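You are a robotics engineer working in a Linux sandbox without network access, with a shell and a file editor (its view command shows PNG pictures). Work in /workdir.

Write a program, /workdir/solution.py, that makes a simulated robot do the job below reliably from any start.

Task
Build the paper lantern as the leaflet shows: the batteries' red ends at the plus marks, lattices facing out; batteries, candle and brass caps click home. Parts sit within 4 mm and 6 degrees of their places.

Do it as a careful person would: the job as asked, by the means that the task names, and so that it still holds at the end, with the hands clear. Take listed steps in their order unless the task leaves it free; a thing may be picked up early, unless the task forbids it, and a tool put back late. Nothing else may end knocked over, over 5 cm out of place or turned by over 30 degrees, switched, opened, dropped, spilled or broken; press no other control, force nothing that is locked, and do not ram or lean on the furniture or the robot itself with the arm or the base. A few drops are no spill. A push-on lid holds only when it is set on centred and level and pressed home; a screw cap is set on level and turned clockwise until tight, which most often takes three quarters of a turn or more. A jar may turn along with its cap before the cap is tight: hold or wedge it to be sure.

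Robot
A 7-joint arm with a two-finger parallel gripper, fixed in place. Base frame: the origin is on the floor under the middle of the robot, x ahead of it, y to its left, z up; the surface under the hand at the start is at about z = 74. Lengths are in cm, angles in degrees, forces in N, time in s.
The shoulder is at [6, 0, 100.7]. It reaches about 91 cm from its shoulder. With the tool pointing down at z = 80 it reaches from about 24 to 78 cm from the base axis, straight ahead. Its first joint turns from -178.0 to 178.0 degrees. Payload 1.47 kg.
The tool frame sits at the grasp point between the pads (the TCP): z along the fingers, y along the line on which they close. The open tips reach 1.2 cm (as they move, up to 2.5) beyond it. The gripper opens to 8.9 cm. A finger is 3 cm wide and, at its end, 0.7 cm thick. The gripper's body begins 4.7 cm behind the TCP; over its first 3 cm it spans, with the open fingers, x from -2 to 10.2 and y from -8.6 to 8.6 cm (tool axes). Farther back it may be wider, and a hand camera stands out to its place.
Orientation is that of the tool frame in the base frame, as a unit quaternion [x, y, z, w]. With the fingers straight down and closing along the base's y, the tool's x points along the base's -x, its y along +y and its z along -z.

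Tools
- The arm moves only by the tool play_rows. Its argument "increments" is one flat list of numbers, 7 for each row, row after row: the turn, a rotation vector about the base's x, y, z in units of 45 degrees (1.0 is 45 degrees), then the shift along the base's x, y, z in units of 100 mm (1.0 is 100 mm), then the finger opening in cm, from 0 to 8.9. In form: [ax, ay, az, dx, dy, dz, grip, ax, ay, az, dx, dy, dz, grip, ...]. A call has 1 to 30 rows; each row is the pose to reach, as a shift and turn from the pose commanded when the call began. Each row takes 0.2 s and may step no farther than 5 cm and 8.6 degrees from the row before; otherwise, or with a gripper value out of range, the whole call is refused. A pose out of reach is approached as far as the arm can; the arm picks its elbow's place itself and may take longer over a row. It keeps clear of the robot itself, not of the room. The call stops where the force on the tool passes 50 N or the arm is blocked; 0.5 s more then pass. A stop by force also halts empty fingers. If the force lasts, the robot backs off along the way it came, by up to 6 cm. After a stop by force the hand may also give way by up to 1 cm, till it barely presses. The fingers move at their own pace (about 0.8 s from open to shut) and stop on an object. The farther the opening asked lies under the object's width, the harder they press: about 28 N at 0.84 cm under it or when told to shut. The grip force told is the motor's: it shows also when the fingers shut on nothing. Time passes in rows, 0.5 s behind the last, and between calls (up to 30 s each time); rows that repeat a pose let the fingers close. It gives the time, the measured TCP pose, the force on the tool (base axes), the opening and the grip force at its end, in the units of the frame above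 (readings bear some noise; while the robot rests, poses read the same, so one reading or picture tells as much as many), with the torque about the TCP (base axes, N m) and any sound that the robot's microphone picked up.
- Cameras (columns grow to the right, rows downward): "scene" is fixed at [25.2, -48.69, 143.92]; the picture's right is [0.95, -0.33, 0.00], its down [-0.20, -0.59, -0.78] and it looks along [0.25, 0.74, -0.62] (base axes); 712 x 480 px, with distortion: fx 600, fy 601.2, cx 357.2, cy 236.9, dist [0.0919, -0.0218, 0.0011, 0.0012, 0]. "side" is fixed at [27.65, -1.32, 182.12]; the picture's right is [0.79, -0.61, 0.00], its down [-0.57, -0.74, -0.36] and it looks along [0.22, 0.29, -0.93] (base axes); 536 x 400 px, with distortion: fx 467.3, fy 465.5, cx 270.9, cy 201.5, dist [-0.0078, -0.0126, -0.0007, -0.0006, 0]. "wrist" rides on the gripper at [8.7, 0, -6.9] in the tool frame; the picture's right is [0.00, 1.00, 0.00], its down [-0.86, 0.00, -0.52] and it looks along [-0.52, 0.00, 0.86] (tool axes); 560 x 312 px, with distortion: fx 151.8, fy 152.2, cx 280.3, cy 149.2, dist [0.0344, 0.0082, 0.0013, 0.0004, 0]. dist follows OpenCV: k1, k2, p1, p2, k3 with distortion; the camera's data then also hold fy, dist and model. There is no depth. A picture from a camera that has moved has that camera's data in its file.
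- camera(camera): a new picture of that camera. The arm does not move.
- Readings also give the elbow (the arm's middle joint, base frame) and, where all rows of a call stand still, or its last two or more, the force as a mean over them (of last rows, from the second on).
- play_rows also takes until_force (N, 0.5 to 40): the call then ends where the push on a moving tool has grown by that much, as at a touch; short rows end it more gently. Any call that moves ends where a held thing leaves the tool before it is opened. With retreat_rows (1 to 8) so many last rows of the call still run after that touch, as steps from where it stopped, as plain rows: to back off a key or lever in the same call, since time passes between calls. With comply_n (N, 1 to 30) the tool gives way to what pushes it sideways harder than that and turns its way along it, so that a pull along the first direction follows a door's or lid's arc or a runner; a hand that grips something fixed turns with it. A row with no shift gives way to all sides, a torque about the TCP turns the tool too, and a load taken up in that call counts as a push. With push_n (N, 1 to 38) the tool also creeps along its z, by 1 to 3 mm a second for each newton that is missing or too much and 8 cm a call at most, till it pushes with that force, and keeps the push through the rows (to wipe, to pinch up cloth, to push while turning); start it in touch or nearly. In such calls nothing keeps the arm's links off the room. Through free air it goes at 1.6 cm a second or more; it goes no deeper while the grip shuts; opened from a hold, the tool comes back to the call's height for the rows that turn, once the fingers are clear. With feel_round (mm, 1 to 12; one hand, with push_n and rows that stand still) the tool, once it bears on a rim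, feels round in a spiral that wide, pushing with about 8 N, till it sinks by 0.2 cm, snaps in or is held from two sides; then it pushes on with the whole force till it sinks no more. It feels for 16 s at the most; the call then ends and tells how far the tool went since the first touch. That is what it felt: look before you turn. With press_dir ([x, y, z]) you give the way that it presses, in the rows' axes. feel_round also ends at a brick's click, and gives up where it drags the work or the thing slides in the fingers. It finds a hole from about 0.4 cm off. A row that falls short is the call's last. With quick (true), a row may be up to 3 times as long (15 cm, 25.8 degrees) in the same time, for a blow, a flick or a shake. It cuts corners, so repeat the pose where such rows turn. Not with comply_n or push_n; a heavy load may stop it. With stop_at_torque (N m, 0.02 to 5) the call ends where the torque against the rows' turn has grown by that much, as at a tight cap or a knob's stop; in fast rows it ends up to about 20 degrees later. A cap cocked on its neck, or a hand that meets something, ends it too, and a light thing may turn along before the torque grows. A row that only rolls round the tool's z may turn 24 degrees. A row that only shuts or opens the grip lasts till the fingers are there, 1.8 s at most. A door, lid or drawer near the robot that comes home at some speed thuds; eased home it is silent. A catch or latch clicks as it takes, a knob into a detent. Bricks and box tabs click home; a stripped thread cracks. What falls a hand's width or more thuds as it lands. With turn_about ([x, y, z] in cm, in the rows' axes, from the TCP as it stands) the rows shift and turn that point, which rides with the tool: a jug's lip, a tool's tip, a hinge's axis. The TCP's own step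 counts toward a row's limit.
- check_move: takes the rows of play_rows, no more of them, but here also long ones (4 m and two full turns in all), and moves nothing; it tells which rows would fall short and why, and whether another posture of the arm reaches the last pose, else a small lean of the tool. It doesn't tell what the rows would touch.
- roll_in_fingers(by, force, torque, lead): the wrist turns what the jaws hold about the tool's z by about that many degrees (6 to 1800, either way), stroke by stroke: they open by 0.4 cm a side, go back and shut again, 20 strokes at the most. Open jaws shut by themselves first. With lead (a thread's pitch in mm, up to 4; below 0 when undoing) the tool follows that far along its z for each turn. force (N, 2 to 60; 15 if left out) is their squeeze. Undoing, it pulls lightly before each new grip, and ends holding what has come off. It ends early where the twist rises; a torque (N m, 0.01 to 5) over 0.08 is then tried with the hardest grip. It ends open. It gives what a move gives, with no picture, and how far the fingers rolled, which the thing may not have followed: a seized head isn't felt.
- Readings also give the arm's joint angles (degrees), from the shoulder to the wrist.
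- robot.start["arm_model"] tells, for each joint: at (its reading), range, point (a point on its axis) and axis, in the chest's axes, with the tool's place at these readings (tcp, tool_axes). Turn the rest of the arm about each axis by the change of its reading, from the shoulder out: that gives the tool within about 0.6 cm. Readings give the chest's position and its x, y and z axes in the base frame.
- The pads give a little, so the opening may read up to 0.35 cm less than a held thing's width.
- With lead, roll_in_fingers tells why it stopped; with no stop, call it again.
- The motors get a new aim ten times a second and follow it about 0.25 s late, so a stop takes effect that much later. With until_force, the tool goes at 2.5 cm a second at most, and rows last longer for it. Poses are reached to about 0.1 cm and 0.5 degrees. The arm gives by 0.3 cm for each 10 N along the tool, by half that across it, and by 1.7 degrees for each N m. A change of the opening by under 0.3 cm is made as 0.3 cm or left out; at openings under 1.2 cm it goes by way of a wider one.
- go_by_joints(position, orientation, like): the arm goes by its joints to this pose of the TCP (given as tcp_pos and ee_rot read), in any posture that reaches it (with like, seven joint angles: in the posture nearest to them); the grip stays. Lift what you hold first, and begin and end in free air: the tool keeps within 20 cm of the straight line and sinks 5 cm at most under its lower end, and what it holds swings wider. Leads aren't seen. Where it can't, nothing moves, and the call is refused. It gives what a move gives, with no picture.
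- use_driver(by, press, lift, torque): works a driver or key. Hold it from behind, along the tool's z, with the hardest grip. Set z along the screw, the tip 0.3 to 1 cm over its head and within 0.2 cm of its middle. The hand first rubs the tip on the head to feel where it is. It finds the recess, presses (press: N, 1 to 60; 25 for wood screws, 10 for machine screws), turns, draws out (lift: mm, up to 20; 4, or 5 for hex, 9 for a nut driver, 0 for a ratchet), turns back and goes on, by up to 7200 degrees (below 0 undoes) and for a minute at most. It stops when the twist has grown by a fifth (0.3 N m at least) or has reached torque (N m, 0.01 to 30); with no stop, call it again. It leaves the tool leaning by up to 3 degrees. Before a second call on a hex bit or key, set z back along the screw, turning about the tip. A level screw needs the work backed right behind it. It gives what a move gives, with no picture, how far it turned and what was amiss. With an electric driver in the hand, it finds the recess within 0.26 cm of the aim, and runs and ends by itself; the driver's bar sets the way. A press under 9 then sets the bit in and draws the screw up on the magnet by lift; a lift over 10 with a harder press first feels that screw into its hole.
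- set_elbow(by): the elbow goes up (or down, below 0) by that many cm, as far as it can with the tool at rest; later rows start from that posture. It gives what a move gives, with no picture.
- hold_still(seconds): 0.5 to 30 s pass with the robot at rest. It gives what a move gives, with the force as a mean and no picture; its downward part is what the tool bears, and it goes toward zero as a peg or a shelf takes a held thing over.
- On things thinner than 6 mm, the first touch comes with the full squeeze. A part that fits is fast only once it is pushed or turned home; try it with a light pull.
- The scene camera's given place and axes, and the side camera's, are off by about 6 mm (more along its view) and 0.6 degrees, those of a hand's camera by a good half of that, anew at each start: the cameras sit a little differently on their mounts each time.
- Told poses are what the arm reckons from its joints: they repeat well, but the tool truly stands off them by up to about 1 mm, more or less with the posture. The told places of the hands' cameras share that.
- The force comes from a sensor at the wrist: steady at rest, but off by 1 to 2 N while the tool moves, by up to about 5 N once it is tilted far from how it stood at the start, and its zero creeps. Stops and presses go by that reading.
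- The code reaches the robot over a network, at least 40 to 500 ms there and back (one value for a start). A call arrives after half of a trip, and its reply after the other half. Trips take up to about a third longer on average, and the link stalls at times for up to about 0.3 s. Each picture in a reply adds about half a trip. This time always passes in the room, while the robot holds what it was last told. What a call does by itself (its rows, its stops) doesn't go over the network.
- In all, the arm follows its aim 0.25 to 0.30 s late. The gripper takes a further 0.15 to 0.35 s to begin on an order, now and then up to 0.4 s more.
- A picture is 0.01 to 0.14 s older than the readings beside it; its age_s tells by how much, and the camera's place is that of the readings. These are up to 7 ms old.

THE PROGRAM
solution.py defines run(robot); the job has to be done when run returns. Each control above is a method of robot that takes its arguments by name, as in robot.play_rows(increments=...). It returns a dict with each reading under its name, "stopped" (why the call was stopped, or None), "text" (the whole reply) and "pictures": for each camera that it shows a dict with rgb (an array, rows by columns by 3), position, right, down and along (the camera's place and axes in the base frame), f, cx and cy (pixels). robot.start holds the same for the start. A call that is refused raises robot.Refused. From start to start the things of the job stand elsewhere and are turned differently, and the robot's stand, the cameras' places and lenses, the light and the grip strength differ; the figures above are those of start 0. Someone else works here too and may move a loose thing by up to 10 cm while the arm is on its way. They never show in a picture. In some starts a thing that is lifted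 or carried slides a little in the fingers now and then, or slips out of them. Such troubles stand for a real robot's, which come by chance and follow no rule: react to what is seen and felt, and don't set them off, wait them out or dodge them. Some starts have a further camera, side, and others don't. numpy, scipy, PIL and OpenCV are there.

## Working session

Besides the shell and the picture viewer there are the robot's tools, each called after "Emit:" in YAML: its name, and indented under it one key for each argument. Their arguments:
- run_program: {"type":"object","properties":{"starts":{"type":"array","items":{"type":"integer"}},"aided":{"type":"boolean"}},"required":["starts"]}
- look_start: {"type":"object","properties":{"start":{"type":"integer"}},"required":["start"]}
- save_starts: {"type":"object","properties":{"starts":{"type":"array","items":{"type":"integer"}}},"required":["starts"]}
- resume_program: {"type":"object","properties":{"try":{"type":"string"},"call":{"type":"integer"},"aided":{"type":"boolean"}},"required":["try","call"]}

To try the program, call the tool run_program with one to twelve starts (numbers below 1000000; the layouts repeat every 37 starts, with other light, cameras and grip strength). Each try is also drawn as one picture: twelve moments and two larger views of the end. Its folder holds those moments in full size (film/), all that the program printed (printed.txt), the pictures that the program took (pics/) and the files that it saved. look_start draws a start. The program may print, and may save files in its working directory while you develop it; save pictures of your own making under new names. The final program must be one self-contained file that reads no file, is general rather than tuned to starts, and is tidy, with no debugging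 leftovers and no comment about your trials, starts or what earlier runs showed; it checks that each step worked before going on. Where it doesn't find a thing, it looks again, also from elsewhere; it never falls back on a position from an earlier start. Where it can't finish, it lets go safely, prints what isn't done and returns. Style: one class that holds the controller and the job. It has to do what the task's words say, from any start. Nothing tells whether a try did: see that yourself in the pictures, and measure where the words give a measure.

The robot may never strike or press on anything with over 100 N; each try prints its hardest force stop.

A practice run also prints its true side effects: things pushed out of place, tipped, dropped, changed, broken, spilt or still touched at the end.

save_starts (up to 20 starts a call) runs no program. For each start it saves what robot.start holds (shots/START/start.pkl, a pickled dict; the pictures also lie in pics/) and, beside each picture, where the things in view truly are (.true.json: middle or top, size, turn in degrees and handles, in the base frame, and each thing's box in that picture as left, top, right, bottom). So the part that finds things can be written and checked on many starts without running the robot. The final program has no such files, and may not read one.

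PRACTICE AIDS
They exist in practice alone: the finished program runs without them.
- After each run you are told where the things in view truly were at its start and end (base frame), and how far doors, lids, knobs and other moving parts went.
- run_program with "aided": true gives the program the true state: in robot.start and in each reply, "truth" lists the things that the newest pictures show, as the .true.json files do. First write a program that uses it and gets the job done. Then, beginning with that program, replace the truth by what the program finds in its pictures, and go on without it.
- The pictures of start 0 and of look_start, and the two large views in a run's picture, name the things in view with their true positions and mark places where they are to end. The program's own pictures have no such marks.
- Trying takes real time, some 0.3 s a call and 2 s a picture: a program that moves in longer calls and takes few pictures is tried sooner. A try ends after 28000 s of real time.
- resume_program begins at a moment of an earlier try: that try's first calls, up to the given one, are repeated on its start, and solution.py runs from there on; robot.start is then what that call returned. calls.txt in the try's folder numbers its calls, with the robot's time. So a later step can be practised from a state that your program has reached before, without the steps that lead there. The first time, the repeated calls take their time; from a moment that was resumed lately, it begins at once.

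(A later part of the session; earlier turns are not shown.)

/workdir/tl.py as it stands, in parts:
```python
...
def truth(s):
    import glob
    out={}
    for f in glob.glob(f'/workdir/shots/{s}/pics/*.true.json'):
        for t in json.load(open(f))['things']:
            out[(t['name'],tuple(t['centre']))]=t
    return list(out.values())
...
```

```bash
cd /workdir && cut -c1-200 runs/018_start7/log.txt | sed -n '/--- upper/,$p' | grep -v " locate #" | grep -v "hold #.* rail" | head -60
```

```text
358 740s --- upper rails cpu 44
362 747s plan rail ('upper rails', 0) cost 0.7 open 3.8 gap 0.60 tilt 0/0 [ -0.     0.    -2.15   0.     0.   180.  ]
372 768s plinth #124 plinth s0.56 c0.49 n2433 at[42.77 41.55 75.96] err[-0.03  0.05 -0.04] yaw0 t0 1 [-0.01  0.03 -0.01] 0.0 [0.02 0.01 0.08]
374 774s probe [0 0] 0.04 [-0.16  0.13  0.14] [0.03 0.01 0.04] [-0.2 -0.8 -0.4]
375 776s lowered 0.61 [ 0.2 -0.2  0.9]
377 783s lowered 0.37 [-0.3 -0.6  2.2]
379 788s lowered 0.34 [-0.5 -0.9  0.5]
381 794s lowered 0.15 [-0.1 -0.8  1.2]
384 798s plinth #125 plinth s0.60 c0.49 n2310 at[42.79 41.57 75.97] err[-0.01  0.07 -0.03] yaw0 t0 1 [ 0.02  0.03 -0.  ] 0.1 [0.02 0.02 0.08]
384 798s check #126 rail s0.73 c1.00 n332 at[47.2  37.51 89.42] err[-0.    0.01  0.02] yaw1 t180 0.08 [-0.01 -0.01  0.02] [0.73 0.69 0.73 0.67]
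384 798s --- upper rails cpu 46
388 803s plan rail ('upper rails', 1) cost 0.8 open 3.8 gap 0.60 tilt 0/0 [ -0.     0.    -2.15   0.     0.   180.  ]
397 821s plinth #131 plinth s0.55 c0.49 n2478 at[42.81 41.55 75.97] err[ 0.01  0.05 -0.03] yaw1 t0 1 [ 0.02 -0.03 -0.01] 0.1 [0.02 0.01 0.08]
399 827s probe [0 0] 0.02 [-0.18  0.29 -0.24] [0.01 0.01 0.02] [ 0.3 -0.3 -0.3]
400 831s lowered -0.04 [-0.2 -0.2  0.4]
402 836s lowered -0.04 [-0.7 -1.4  5.1]
405 840s plinth #132 plinth s0.58 c0.53 n2493 at[42.79 41.57 75.98] err[-0.01  0.07 -0.02] yaw0 t0 1 [-0.02  0.02  0.01] -0.5 [0.02 0.02 0.08]
405 840s check #133 rail s0.77 c1.00 n334 at[38.42 45.65 89.38] err[ 0.02  0.05 -0.02] yaw1 t180 0.14 [ 0.03 -0.01 -0.02] [0.77 0.66 0.7  0.73]
405 840s --- brass caps cpu 49
409 847s plan cap ('brass caps', 0) cost 1.2 open 3.4 gap 0.20 tilt 3/0 [  0.     0.     2.7   68.88 166.3    0.  ]
416 859s hold #136 cap s0.72 c1.00 n45 at[-1.28 55.28 79.4 ] [-0.01 -0.01  0.16] | alt 0.81 [ 0.03 -0.09  0.66] 1.6
416 859s SLID #137 cap s0.81 c1.00 n45 at[-1.31 55.31 79.48] [ 0.03 -0.09  0.66]
418 865s hold #138 cap s0.82 c0.90 n45 at[51.35 41.91 95.08] [0.03 0.   0.07] | alt 0.82 [0.02 0.01 0.26] 1.6
418 865s plinth #139 plinth s0.62 c0.52 n2251 at[42.75 41.5  75.97] err[-0.05  0.   -0.03] yaw-0 t0 1 [-0.04 -0.07 -0.01] -0.1 [0.02 0.02 0.09]
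420 870s probe [0 0] 0.01 [ 0.08 -0.25  0.11] [ 0.02 -0.04  0.01] [ 0.1  0.  -0.3]
421 872s lowered 0.26 [ 0.3 -0.2  0.9]
424 876s plinth #140 plinth s0.63 c0.73 n2261 at[42.73 41.51 75.97] err[-0.07  0.01 -0.03] yaw0 t0 1 [-0.02  0.01 -0.  ] 0.2 [0.02 0.02 0.11]
424 876s check #141 cap s0.75 c0.97 n48 at[51.24 41.81 91.1 ] 0.04 [ 0.03 -0.01  0.  ] [0.75 0.32 0.7  0.52]
429 885s pressed False 0.17 [-0.6 -0.9  7.6] 0.0
433 891s pressed False 0.16 [-0.4 -0.6  7.4] 0.0
438 900s pressed False 0.16 [ 0.  -0.4  7. ] 0.0
439 901s MISHAP a cap did not click home
439 901s TROUBLE a cap did not click home
439 901s --- brass caps cpu 51
443 909s plan cap ('brass caps', 3) cost 1.1 open 3.4 gap 0.20 tilt 0/0 [  0.     0.     2.7  109.58 142.8    0.  ]
450 921s hold #144 cap s0.84 c1.00 n47 at[-0.05 59.09 79.45] [-0.02 -0.01  0.23] | alt 0.90 [ 0.03 -0.09  0.75] 1.67
452 926s hold #145 cap s0.73 c1.00 n47 at[43.09 33.05 95.22] [0.01 0.   0.05] | alt 0.78 [ 0.04 -0.08  0.68] 1.67
452 926s plinth #146 plinth s0.57 c0.71 n3285 at[42.79 41.52 75.97] err[-0.01  0.02 -0.03] yaw0 t0 1 [ 0.06  0.01 -0.  ] 0.0 [0.02 0.01 0.05]
454 932s probe [0 0] 0.05 [-0.28 -0.04  0.23] [0.1  0.07 0.05] [ 0.  -0.1 -0.4]
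455 934s lowered 0.16 [-0.3 -0.3  0.5]
458 938s plinth #147 plinth s0.59 c0.67 n2961 at[42.77 41.56 75.99] err[-0.03  0.06 -0.01] yaw0 t0 1 [-0.02  0.04  0.01] 0.1 [0.02 0.01 0.07]
458 938s check #148 cap s0.65 c0.98 n48 at[43.12 33.07 91.11] 0.02 [ 0.01 -0.01  0.01] [0.65 0.26 0.56 0.63]
463 947s pressed False 0.15 [-0.5 -0.8  8.5] 0.0
468 955s pressed False 0.17 [-0.2 -0.7  8.5] 0.0
473 963s pressed False 0.16 [-0.6 -0.7  8.4] 0.0
474 964s MISHAP a cap did not click home
474 964s TROUBLE a cap did not click home
474 964s --- brass caps cpu 53
478 968s plan cap ('brass caps', 3) cost 1.1 open 3.4 gap 0.20 tilt 2/0 [  0.     0.     2.7  127.28 127.28   0.  ]
485 980s hold #151 cap s0.09 c1.00 n44 at[43.07 32.97 94.06] [0.01 0.   0.01] | alt 0.76 [-0.1  -0.3  -0.23] 1.6
485 980s SLID #152 cap s0.76 c0.99 n45 at[42.99 32.88 94.36] [-0.1  -0.3  -0.23]
487 982s hold #153 cap s0.75 c1.00 n45 at[43.09 33.1  95.07] [-0.03 -0.   -0.05] | alt 0.76 [-0.02 -0.01 -0.18] 1.6
487 982s plinth #154 plinth s0.58 c0.67 n3291 at[42.76 41.57 75.97] err[-0.04  0.07 -0.03] yaw-0 t0 1 [-0.    0.01 -0.  ] -0.3 [0.01 0.01 0.05]
489 988s probe [0.08 0.13] -0.01 [ 0.17 -0.06  0.42] [ 0.01 -0.09 -0.01] [ 0.  -0.8 -0.5]
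490 991s lowered -0.02 [ 0.1 -0.6  0.5]
493 994s plinth #155 plinth s0.62 c0.70 n2992 at[42.79 41.58 76.  ] err[-0.01  0.08 -0.  ] yaw0 t0 1 [0.03 0.01 0.02] 0.0 [0.01 0.01 0.06]
493 994s check #156 cap s0.64 c1.00 n48 at[43.08 33.1  91.11] 0.02 [-0.01 -0.    0.01] [0.64 0.23 0.64 0.6 ]
499 1004s pressed False 0.13 [-0.8 -1.1 12.2] 0.0
504 1012s pressed False 0.15 [-0.6 -0.6  8.3] 0.0
508 1018s pressed False 0.15 [-0.9 -0.8  8.5] 0.0
```

```bash
cd /workdir && cat > solution.py <<'E'
def run(robot):
    def show():
        d=robot.camera(camera="wrist"); t=d['truth']; t=t['things'] if isinstance(t,dict) else t
        print([(x['centre'],x['yaw']) for x in t if 'battery' in x['name'] and x['centre'][1]<2],end=' ')
    show(); print()
    for k in range(6):
        r=robot.play_rows(increments=[0,0,0,0,0,-0.025,3.2,0,0,0,0,0,-0.05,3.2],until_force=5)
        show(); print(r['time'],r['tcp_pos'],r['ft_force'],'thud' in r['text'])
E
```

```text
(no output)
```

Emit:
resume_program:
  try: "018_start1"
  call: 32
  aided: true

```text
start 1: the program ran to its end; ended at 90 s after 13 calls; force stops 0; side effects: lantern cell1 on the floor; picture: runs/019_start1/film.png
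truly, at the start (base frame, cm): lantern plinth middle [38.3, 30.5, 76.0], turned 33.0 degrees; grooved post middle [59.4, 25.2, 83.0], turned -42.0 degrees; grooved post middle [64.3, 20.9, 83.0], turned -42.0 degrees; grooved post middle [69.2, 16.6, 83.0], turned -42.0 degrees; grooved post middle [74.0, 12.3, 83.0], turned -42.0 degrees; cream lattice panel middle [16.0, 63.6, 80.7], turned -45.0 degrees; red lattice panel middle [26.1, 53.5, 80.7], turned -45.0 degrees; cream lattice panel middle [20.9, 68.6, 80.7], turned -45.0 degrees; red lattice panel middle [31.1, 58.4, 80.7], turned -45.0 degrees; top rail middle [49.1, 7.2, 75.4], turned -42.0 degrees; top rail middle [52.4, 10.9, 75.4], turned -42.0 degrees; top rail middle [55.7, 14.6, 75.4], turned -42.0 degrees; top rail middle [59.1, 18.4, 75.4], turned -42.0 degrees; lantern roof middle [18.6, 46.2, 77.1], turned -45.0 degrees; lantern battery middle [71.5, 5.1, 75.5], turned -16.0 degrees; lantern battery middle [67.6, -7.8, 74.7], turned 34.0 degrees
truly, at the end (base frame, cm): lantern plinth middle [38.3, 30.5, 76.0], turned 33.0 degrees; grooved post middle [59.4, 25.2, 83.0], turned -42.0 degrees; grooved post middle [64.3, 20.9, 83.0], turned -42.0 degrees; grooved post middle [69.2, 16.6, 83.0], turned -42.0 degrees; grooved post middle [74.0, 12.3, 83.0], turned -42.0 degrees; cream lattice panel middle [16.0, 63.6, 80.7], turned -45.0 degrees; red lattice panel middle [26.1, 53.5, 80.7], turned -45.0 degrees; cream lattice panel middle [20.9, 68.6, 80.7], turned -45.0 degrees; red lattice panel middle [31.1, 58.4, 80.7], turned -45.0 degrees; top rail middle [49.1, 7.2, 75.4], turned -42.0 degrees; top rail middle [52.4, 10.9, 75.4], turned -42.0 degrees; top rail middle [55.7, 14.6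, 75.4], turned -42.0 degrees; top rail middle [59.1, 18.4, 75.4], turned -42.0 degrees; lantern roof middle [18.6, 46.2, 77.1], turned -45.0 degrees; lantern battery middle [71.5, 5.1, 75.5], turned -16.0 degrees; lantern battery middle [63.0, -31.1, 0.7], turned 96.0 degrees
[([67.6, -7.8, 74.7], 34.0)] 
[([67.7, -18.6, 74.7], 159.0)] 81.5 [67.59, -7.83, 79.58] [-0.2, 0.2, 0.0] False
[([65.6, -30.8, 0.7], 96.0)] 83.1 [67.57, -7.82, 79.09] [0.0, 0.0, -0.1] True
[([63.0, -31.1, 0.7], 96.0)] 84.7 [67.6, -7.81, 78.59] [-0.5, 0.0, 0.0] False
[([63.0, -31.1, 0.7], 96.0)] 86.2 [67.6, -7.8, 78.07] [0.2, 0.1, 0.0] False
[([63.0, -31.1, 0.7], 96.0)] 87.8 [67.61, -7.81, 77.6] [0.1, -0.2, -0.2] False
[([63.0, -31.1, 0.7], 96.0)] 89.3 [67.6, -7.79, 77.06] [-0.1, -0.1, -0.3] False
```

```bash
cd /workdir && python - <<'E'
import json
last=None
for l in open('runs/018_start6/truth.log'):
    n,j=l.split(' ',1); t=[x[1:3] for x in json.loads(j) if 'plinth' in x[0]]
    if t and (last is None or abs(t[0][0][0]-last[0][0])+abs(t[0][0][1]-last[0][1])>.25): print(n,t[0]); last=t[0]
E
grep -n "MISHAP\|TROUBLE\|SHORT" runs/018_start6/log.txt | cut -c1-110 | sed -n 9,50p | uniq -f2 | grep -v TROUBLE; grep -c . runs/018_start6/calls.log; grep "stopped" runs/018_start6/calls.log | grep -v "as much as was asked" | cut -c1-300 | head
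```

```text
5 [[38.1, -2.4, 76.0], -33.0]
942 [[42.4, 3.3, 76.0], 14.0]
986 [[42.6, -14.9, 76.7], -79.0]
999 [[43.9, -13.4, 76.0], -62.0]
304:591 1008s MISHAP a cap did not click home
320:629 1060s MISHAP a cap did not click home
330:646 1083s MISHAP the plinth was not where it had been
377:814 1431s MISHAP a plinth was not found again
386:869 1539s MISHAP the plinth was not where it had been
406:923 1637s MISHAP the plinth was not where it had been
435:983 1749s SHORT None [0.9 1.5] [-14.2  10.8  -3.7 127.3  -1.1  42.2 -44.7]
436:987 1753s SHORT None [1.5 1.8] [-15.   11.9 -10.8 127.4   2.6  42.2 -12. ]
437:990 1757s SHORT None [1.1 0.8] [-24.5  11.   -1.2 129.   -0.4  40.6  -8.5]
440:991 1758s SHORT None [0.9 0.8] [-33.6   9.2  -8.6 131.    1.6  39.7 -16.1]
441:994 1762s SHORT None [0.8 0.5] [-33.5   8.5  -9.  128.7   1.3  43.  -16.5]
444:995 1767s SHORT None [0.8 0.4] [ 37.1  17.5  25.2 122.7 -11.5  41.8  86.6]
1011
```

```bash
cd /workdir && cut -c1-190 runs/018_start6/log.txt | sed -n '326,336p;372,390p;404,425p'; python - <<'E'
import re
for l in open('runs/018_start6/log.txt'):
    if re.match(r'(646|64[0-9]) ',l) and 'plinth #' in l: print(l[:60])
E
```

```text
640 1073s hold #184 cap s0.60 c0.81 n52 at[36.36  5.71 94.93] [0.09 0.01 0.04] | alt 0.67 [-0.06  0.26  0.07] 1.64
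642 1075s hold #185 cap s0.73 c0.99 n52 at[29.99 -4.45 95.03] [0.04 0.   0.01] | alt 0.73 [0.03 0.02 0.17] 1.64
642 1075s plinth #186 plinth s0.29 c0.76 n2775 at[38.16 -2.57 75.96] err[ 0.06 -0.07 -0.04] yaw-1 t0 30 [ 0.05  0.02 -0.01] 0.3 [0.02 0.01 0.1 ]
646 1083s plinth #187 plinth s0.39 c0.49 n4200 at[38.22 -2.64 76.05] err[ 0.12 -0.14  0.05] yaw0 t0 102 [ 0.12 -0.05  0.08] 1.2 [0.02 0.02 0.11]
646 1083s MISHAP the plinth was not where it had been
648 1092s hold #188 cap s0.61 c0.75 n52 at[36.44  5.79 95.07] [-0.02 -0.01  0.04] | alt 0.66 [ 0.02 -0.07  0.24] 1.64
648 1092s plinth #189 plinth s0.26 c0.68 n3289 at[38.01 -2.48 75.98] err[-0.09  0.02 -0.02] yaw-2 t0 30 [-0.21  0.16  0.  ] 0.8 [0.02 0.02 0.09]
652 1100s plinth #190 plinth s0.29 c0.46 n5356 at[37.96 -2.47 75.99] err[-0.14  0.03 -0.01] yaw-3 t0 102 [-0.26  0.17  0.01] -0.3 [0.02 0.02 0.08]
664 1128s found #191 plinth s0.29 c0.49 n1687 at[39.56 -3.18 75.97] err[ 1.46 -0.68 -0.03] yaw13 t0
664 1128s MISHAP the plinth was not where it had been
666 1132s hold #192 cap s0.78 c0.85 n52 at[31.45 -7.16 95.04] [0.01 0.   0.  ] | alt 0.78 [ 0.01  0.   -0.02] 1.64
774 1359s locate #218 cap s0.54 c1.00 n203 at[23.12 42.17 74.91] new 0.57 alone 0.54 0.0 up 1.00 [ 0.03 -0.04 -0.14]
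779 1366s hold #219 cap s0.51 c1.00 n73 at[23.23 42.18 78.64] [ 0.07  0.01 -0.06] | alt 0.49 [-0.02  0.14 -0.02] 1.68
782 1373s hold #220 cap s0.50 c1.00 n72 at[29.23 -1.27 94.45] [-0.   -0.01 -0.  ] | alt 0.55 [ 0.02 -0.04  0.01] 1.68
782 1373s plinth #221 plinth s0.23 c0.27 n160 at[37.32 -3.91 76.05] err[-0.78 -1.41  0.05] yaw-32 t0 30 [-0.82 -1.09  0.  ] -0.0 [0.06 0.07 0.12]
786 1381s plinth #222 plinth s0.18 c0.21 n2344 at[38.83 -3.34 76.05] err[ 0.73 -0.84  0.05] yaw-32 t0 102 [ 0.69 -0.53 -0.  ] 0.0 [0.03 0.03 0.03]
814 1431s MISHAP a plinth was not found again
817 1436s hold #223 cap s0.48 c1.00 n73 at[ 44.68 -21.36  94.49] [ 0.03  0.01 -0.03] | alt 0.48 [ 0.    0.05 -0.11] 1.68
817 1436s plinth #224 plinth s0.28 c0.27 n133 at[38.94 -1.75 76.05] err[0.84 0.75 0.05] yaw-31 t0 30 [0.8  1.06 0.  ] 0.1 [0.26 0.19 0.13]
821 1445s plinth #225 plinth s0.18 c0.31 n2240 at[40.42 -3.34 76.05] err[ 2.32 -0.84  0.05] yaw-32 t0 102 [ 2.28 -0.53 -0.  ] 0.0 [0.02 0.03 0.03]
849 1494s MISHAP a plinth was not found again
851 1499s hold #226 cap s0.55 c1.00 n73 at[45.58 -1.79 94.49] [-0.01  0.   -0.02] | alt 0.55 [-0.01  0.01 -0.04] 1.68
851 1499s plinth #227 plinth s0.25 c0.48 n333 at[38.37 -2.01 76.05] err[0.27 0.49 0.05] yaw-32 t0 30 [0.23 0.81 0.  ] -0.0 [0.09 0.06 0.1 ]
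855 1507s plinth #228 plinth s0.19 c0.32 n1662 at[39.55 -1.02 76.05] err[1.45 1.48 0.05] yaw-32 t0 102 [1.42 1.79 0.  ] -0.0 [0.04 0.03 0.03]
869 1539s found #229 plinth s0.30 c0.44 n1684 at[38.8  -2.23 75.99] err[ 0.7   0.27 -0.01] yaw6 t0
869 1539s MISHAP the plinth was not where it had been
870 1539s hold #230 cap s0.56 c1.00 n73 at[  9.99  45.43 110.69] [-0.02 -0.01  0.01] | alt 0.61 [ 0.   -0.02  7.97] 1.68
875 1551s --- brass caps cpu 205
880 1563s locate #231 cap s0.78 c1.00 n141 at[ 42.09 -32.05  75.7 ] new 0.80 alone 0.83 0.0 up 1.00 [ 0.09 -0.05 -0.02]
880 1563s plan cap ('brass caps', 1) cost 2.3 open 3.4 gap 0.49 tilt 2/20 [  0.     0.     2.7  173.87  46.59   0.  ]
911 1615s plinth #239 plinth s0.37 c0.40 n39 at[39.91 -4.56 76.12] err[ 1.81 -2.06  0.12] yaw-29 t0 102 [ 1.12 -2.36 -0.  ] -0.0 [0.22 0.22 0.06]
923 1637s found #240 plinth s0.29 c0.47 n1706 at[39.02 -3.22 75.97] err[ 0.92 -0.72 -0.03] yaw10 t0
923 1637s MISHAP the plinth was not where it had been
926 1647s hold #241 cap s0.69 c1.00 n47 at[ 4.41 43.83 93.42] [ 0.02 -0.    0.01] | alt 0.73 [0.03 0.01 8.18] 1.56
926 1647s plinth #242 plinth s0.00 c0.40 n0 at[ 43.17 -10.04  76.23] err[ 5.07 -7.54  0.23] yaw-26 t0 30 [-0.  0. -0.] -0.0 [0.4 0.4 2. ]
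930 1654s plinth #243 plinth s0.00 c0.40 n0 at[ 43.17 -10.05  76.23] err[ 5.07 -7.55  0.23] yaw-26 t0 102 [ 0.  0. -0.] 0.0 [0.4 0.4 2. ]
930 1654s found #244 plinth s0.25 c0.54 n1149 at[25.42  9.03 75.96] err[-12.68  11.53  -0.04] yaw-23 t0
930 1654s MISHAP the plinth was not where it had been
931 1654s hold #245 cap s0.59 c0.97 n47 at[ 41.62 -19.56  93.04] [ 0.02 -0.    0.06] | alt 0.61 [ 0.03 -0.01  0.2 ] 1.56
936 1666s --- brass caps cpu 218
940 1670s locate #246 cap s0.67 c1.00 n126 at[ 52.04 -14.04  74.9 ] new 0.68 alone 0.68 0.0 up 1.00 [ 0.04 -0.04  0.  ]
940 1670s TROUBLE there is no way to take a cap
940 1670s --- brass caps cpu 220
944 1679s locate #247 cap s0.64 c1.00 n128 at[34.06 47.97 74.91] new 0.57 alone 0.70 0.5 up 1.00 [ 0.06 -0.03  0.01]
944 1679s plan cap None cost 1.1 open 3.4 gap 0.20 tilt 0/0 [   0.      0.      2.7    90.   -155.88   -0.  ]
946 1683s locate #248 cap s0.68 c1.00 n194 at[34.06 47.97 74.91] new 0.77 alone 0.77 0.0 up 1.00 [-0.  0. -0.]
951 1690s hold #249 cap s0.60 c0.86 n69 at[34.09 48.   78.75] [0.03 0.   0.03] | alt 0.60 [0.02 0.01 0.12] 1.68
952 1690s hold #250 cap s0.61 c0.87 n69 at[34.09 48.   78.72] [ 0.   -0.    0.04] | alt 0.61 [ 0.01 -0.01  0.13] 1.68
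957 1700s --- brass caps cpu 223
961 1704s locate #251 cap s0.79 c1.00 n128 at[36.08 33.97 75.71] new 0.78 alone 0.80 0.0 up 1.00 [ 0.08 -0.03  0.01]
961 1704s plan cap None cost 1.1 open 3.4 gap 0.20 tilt 0/0 [   0.      0.      2.7    68.88 -166.3    -0.  ]
963 1709s locate #252 cap s0.79 c1.00 n193 at[36.06 33.97 75.71] new 0.82 alone 0.82 0.0 up 1.00 [-0.02  0.    0.  ]
642 1075s plinth #186 plinth s0.29 c0.76 n2775 at[38.16 -2.5
646 1083s plinth #187 plinth s0.39 c0.49 n4200 at[38.22 -2.6
648 1092s plinth #189 plinth s0.26 c0.68 n3289 at[38.01 -2.4
```

```bash
cd /workdir && cat > dev/left.py <<'E'
import glob,sys,re,collections
out=collections.defaultdict(list)
for d in sorted(glob.glob(f'/workdir/runs/{sys.argv[1]}*/log.txt')):
    step=None; seq=[]
    for l in open(d):
        w=l.split()
        if len(w)<3: continue
        if w[2]=='---':
            if seq: out[step].append('>'.join(seq))
            step=' '.join(w[3:-2]); seq=[]
        if w[2]=='lowered': seq.append(w[3])
        if w[2]=='probe' and seq==[] : pass
        if w[2]=='pressed': seq.append('P'+w[3][0])
    if seq: out[step].append('>'.join(seq))
for k,v in out.items(): print(k,' | '.join(v)[:int(sys.argv[2]) if len(sys.argv)>2 else 700])
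E
python dev/left.py 018 400; grep -h "corner" runs/018_start[67]/log.txt | cut -c1-120 | head -20; grep -h " hold #.* \(post\|.*panel\) " runs/018_start[67]/log.txt | cut -c1-190 | sed -n '1,4p;9,14p'
```

```text
batteries 0.56>0.5>PT | 0.5>0.3>PT | 0.44>-0.02>PT | 0.44>0.38>PT | 0.47>0.38>PT | 0.51>0.47>PT | 0.54>0.47>PT | 0.6>0.5>PT | 0.62>0.53>PT | 0.53>0.47>PF>PT | 0.54>0.49>PT
candle 0.2>PF>PF>PF | 0.17>PF>PF>PF | 0.13>PF>PF>PF | 0.49>PF>PF>PF | 0.46>PF>PF>PF | 0.17>PF>PF>PF | 0.16>PF>PF>PF | 0.14>PT | 0.19>PT | 0.07>PF>PT
posts 0.02 | 0.02 | 0.03 | -0.01 | 0.06 | 0.02 | 0.0 | -0.01 | -0.0 | -0.01 | -0.02
cream panels 0.01 | 0.06 | -0.01 | 0.01
red panels 0.03 | 0.01 | -0.01 | -0.01
lower rails 0.08 | 0.07 | 0.03 | -0.0
upper rails 1.2>0.98>0.87>0.53>0.52 | 1.26>1.19>0.89>0.33>0.33 | 0.69>0.64>0.34>0.3>0.34 | 1.19>0.99>0.93>0.68>0.63 | 0.61>0.37>0.34>0.15 | -0.04>-0.04
brass caps 0.15>PF>PF>PF | 0.32>PF>PF>PF | 0.3>PF>PF>PF | 0.29>PF>PF>PF | 0.26>PF>PF>PF | 0.16>PF>PF>PF | -0.02>PF>PF>PF | 0.4>PF>PF>PF | 0.01>PF>PF>PF
237 420s corner A 0 -0.02 [-5.38 -0.06 11.49  5.49 -0.09 12.32] [ 0.1 -0.1 -0.5] [0.03, 0.02, 0.0]
239 423s corner B 0 [-5.62  0.01 11.4   5.28  0.01 11.39] [ 0.3  0.1 -0.5] [-0.01, 0.05, 0.0] False
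258 459s corner A 0 -0.03 [ 5.34  0.08 11.47 -5.53  0.09 12.32] [-0.2 -0.3 -0.5] [0.04, -0.02, 0.0]
260 462s corner B 0 [ 5.67  0.02 11.51 -5.23  0.03 11.49] [ 0.   0.  -0.8] [0.01, 0.0, 0.01] False
280 497s corner A 0 0.51 [-5.39  0.1  12.03  5.48  0.08 12.85] [ 0.  -0.3  0.6] [0.05, 0.01, -0.01]
283 501s corner A 0.09 0.49 [-5.38  0.17 12.01  5.49  0.04 12.83] [ 0.  -0.1  0.4] [0.06, -0.01, -0.01]
286 505s corner A -0.09 0.02 [-5.34 -0.04 11.53  5.53  0.03 12.37] [ 0.   0.1 -0.4] [-0.02, 0.0, 0.0]
288 509s corner B 0 [-5.62 -0.1  11.46  5.28 -0.04 11.47] [ 0.5 -0.1 -0.2] [0.01, 0.08, 0.0] False
308 547s corner A 0 -0.04 [-5.41  0.04 11.48  5.46  0.07 12.29] [ 0.3 -0.1 -0.5] [0.02, 0.04, 0.01]
310 550s corner B 0 [-5.58 -0.03 11.46  5.32  0.   11.5 ] [ 0.3 -0.3 -0.5] [0.06, 0.05, 0.0] False
243 496s corner A 0 -0.05 [-5.36  0.05 11.46  5.51  0.05 12.28] [-0.2 -0.3  0.1] [0.06, -0.05, 0.01]
245 500s corner B 0 [-5.6   0.04 11.49  5.3   0.01 11.48] [-0.3  0.  -0.3] [0.01, -0.06, 0.0] False
265 545s corner A 0 -0.01 [-5.35 -0.08 11.5   5.52 -0.07 12.33] [-1.  -0.3 -0.3] [0.05, -0.14, 0.02]
267 548s corner B 0 [-5.59 -0.03 11.45  5.31 -0.04 11.47] [-0.5  0.   0.5] [0.04, -0.06, 0.02] False
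287 593s corner A 0 0.08 [-5.36  0.   11.59  5.51  0.01 12.42] [-0.3 -0.3 -0.1] [0.06, -0.07, 0.0]
289 597s corner B 0 [-5.65 -0.02 11.47  5.25  0.   11.48] [ 0.  -0.3  0.1] [0.05, -0.02, -0.01] False
308 637s corner A 0 0.04 [ 5.35 -0.04 11.55 -5.52 -0.02 12.38] [ 0.4 -0.3  0. ] [0.05, 0.03, 0.0]
310 641s corner B 0 [ 5.62 -0.   11.43 -5.28  0.   11.42] [ 0.1 -0.3 -0.1] [0.05, -0.01, -0.01] False
159 279s hold #52 post s0.57 c0.97 n293 at[ 49.58 -26.79  86.2 ] err[-0.02  0.01  0.08] yaw-0 t0 [ 0.04 -0.01 -0.1 ] | alt 0.59 [ 0.09 -0.05 -0.25] 2.0
161 284s hold #53 post s0.54 c1.00 n293 at[36.26  5.73 86.74] err[-0.04  0.03  0.01] yaw-1 t0 [0.   0.01 0.03] | alt 0.54 [-0.04  0.05  0.19] 2.0
176 310s hold #59 post s0.56 c0.99 n292 at[ 49.07 -33.29  86.19] err[ 0.07 -0.07  0.07] yaw0 t0 [-0.06 -0.03  0.55] | alt 0.58 [-0.01 -0.1  -0.15] 2.0
178 314s hold #60 post s0.54 c1.00 n295 at[29.8  -4.46 86.72] err[ 0.19 -0.14  0.1 ] yaw0 t1 [ 0.01 -0.01  0.91] | alt 0.53 [ 0.02 -0.02  0.84] 2.0
232 408s hold #80 cream panel s0.67 c0.92 n241 at[42.27 32.51 84.47] err[-0.03 -0.09  0.07] yaw0 t0 [ 0.03 -0.    0.3 ] | alt 0.70 [0.01 0.41 0.18] 0.6
235 415s hold #81 cream panel s0.67 c0.98 n236 at[41.32  2.49 97.7 ] err[ 0.02 -0.01 -0.  ] yaw-0 t1 [ 0.03 -0.   -0.39] | alt 0.66 [-0.04  0.24 -0.09] 0.6
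254 449s hold #87 cream panel s0.66 c1.00 n229 at[49.34 32.25 84.32] err[0.04 0.05 0.02] yaw-1 t0 [-0.07 -0.    0.21] | alt 0.68 [ 0.03 -0.17 -5.78] 0.6
256 454s hold #88 cream panel s0.64 c0.92 n228 at[34.8  -7.64 97.75] err[-0.   -0.04  0.05] yaw-0 t0 [ 0.01 -0.01 -0.2 ] | alt 0.63 [ 0.02 -0.02 -0.23] 0.6
276 489s hold #94 red panel s0.69 c0.89 n237 at[41.67 18.15 84.43] err[-0.03 -0.05  0.03] yaw-1 t0 [ 0.   -0.    0.44] | alt 0.73 [0.06 0.01 0.08] 0.6
278 493s hold #95 red panel s0.64 c0.69 n236 at[33.04  0.63 97.72] err[-0.06 -0.07  0.02] yaw-0 t0 [ 0.04 -0.   -0.31] | alt 0.62 [ 0.04 -0.01 -0.33] 0.6
```

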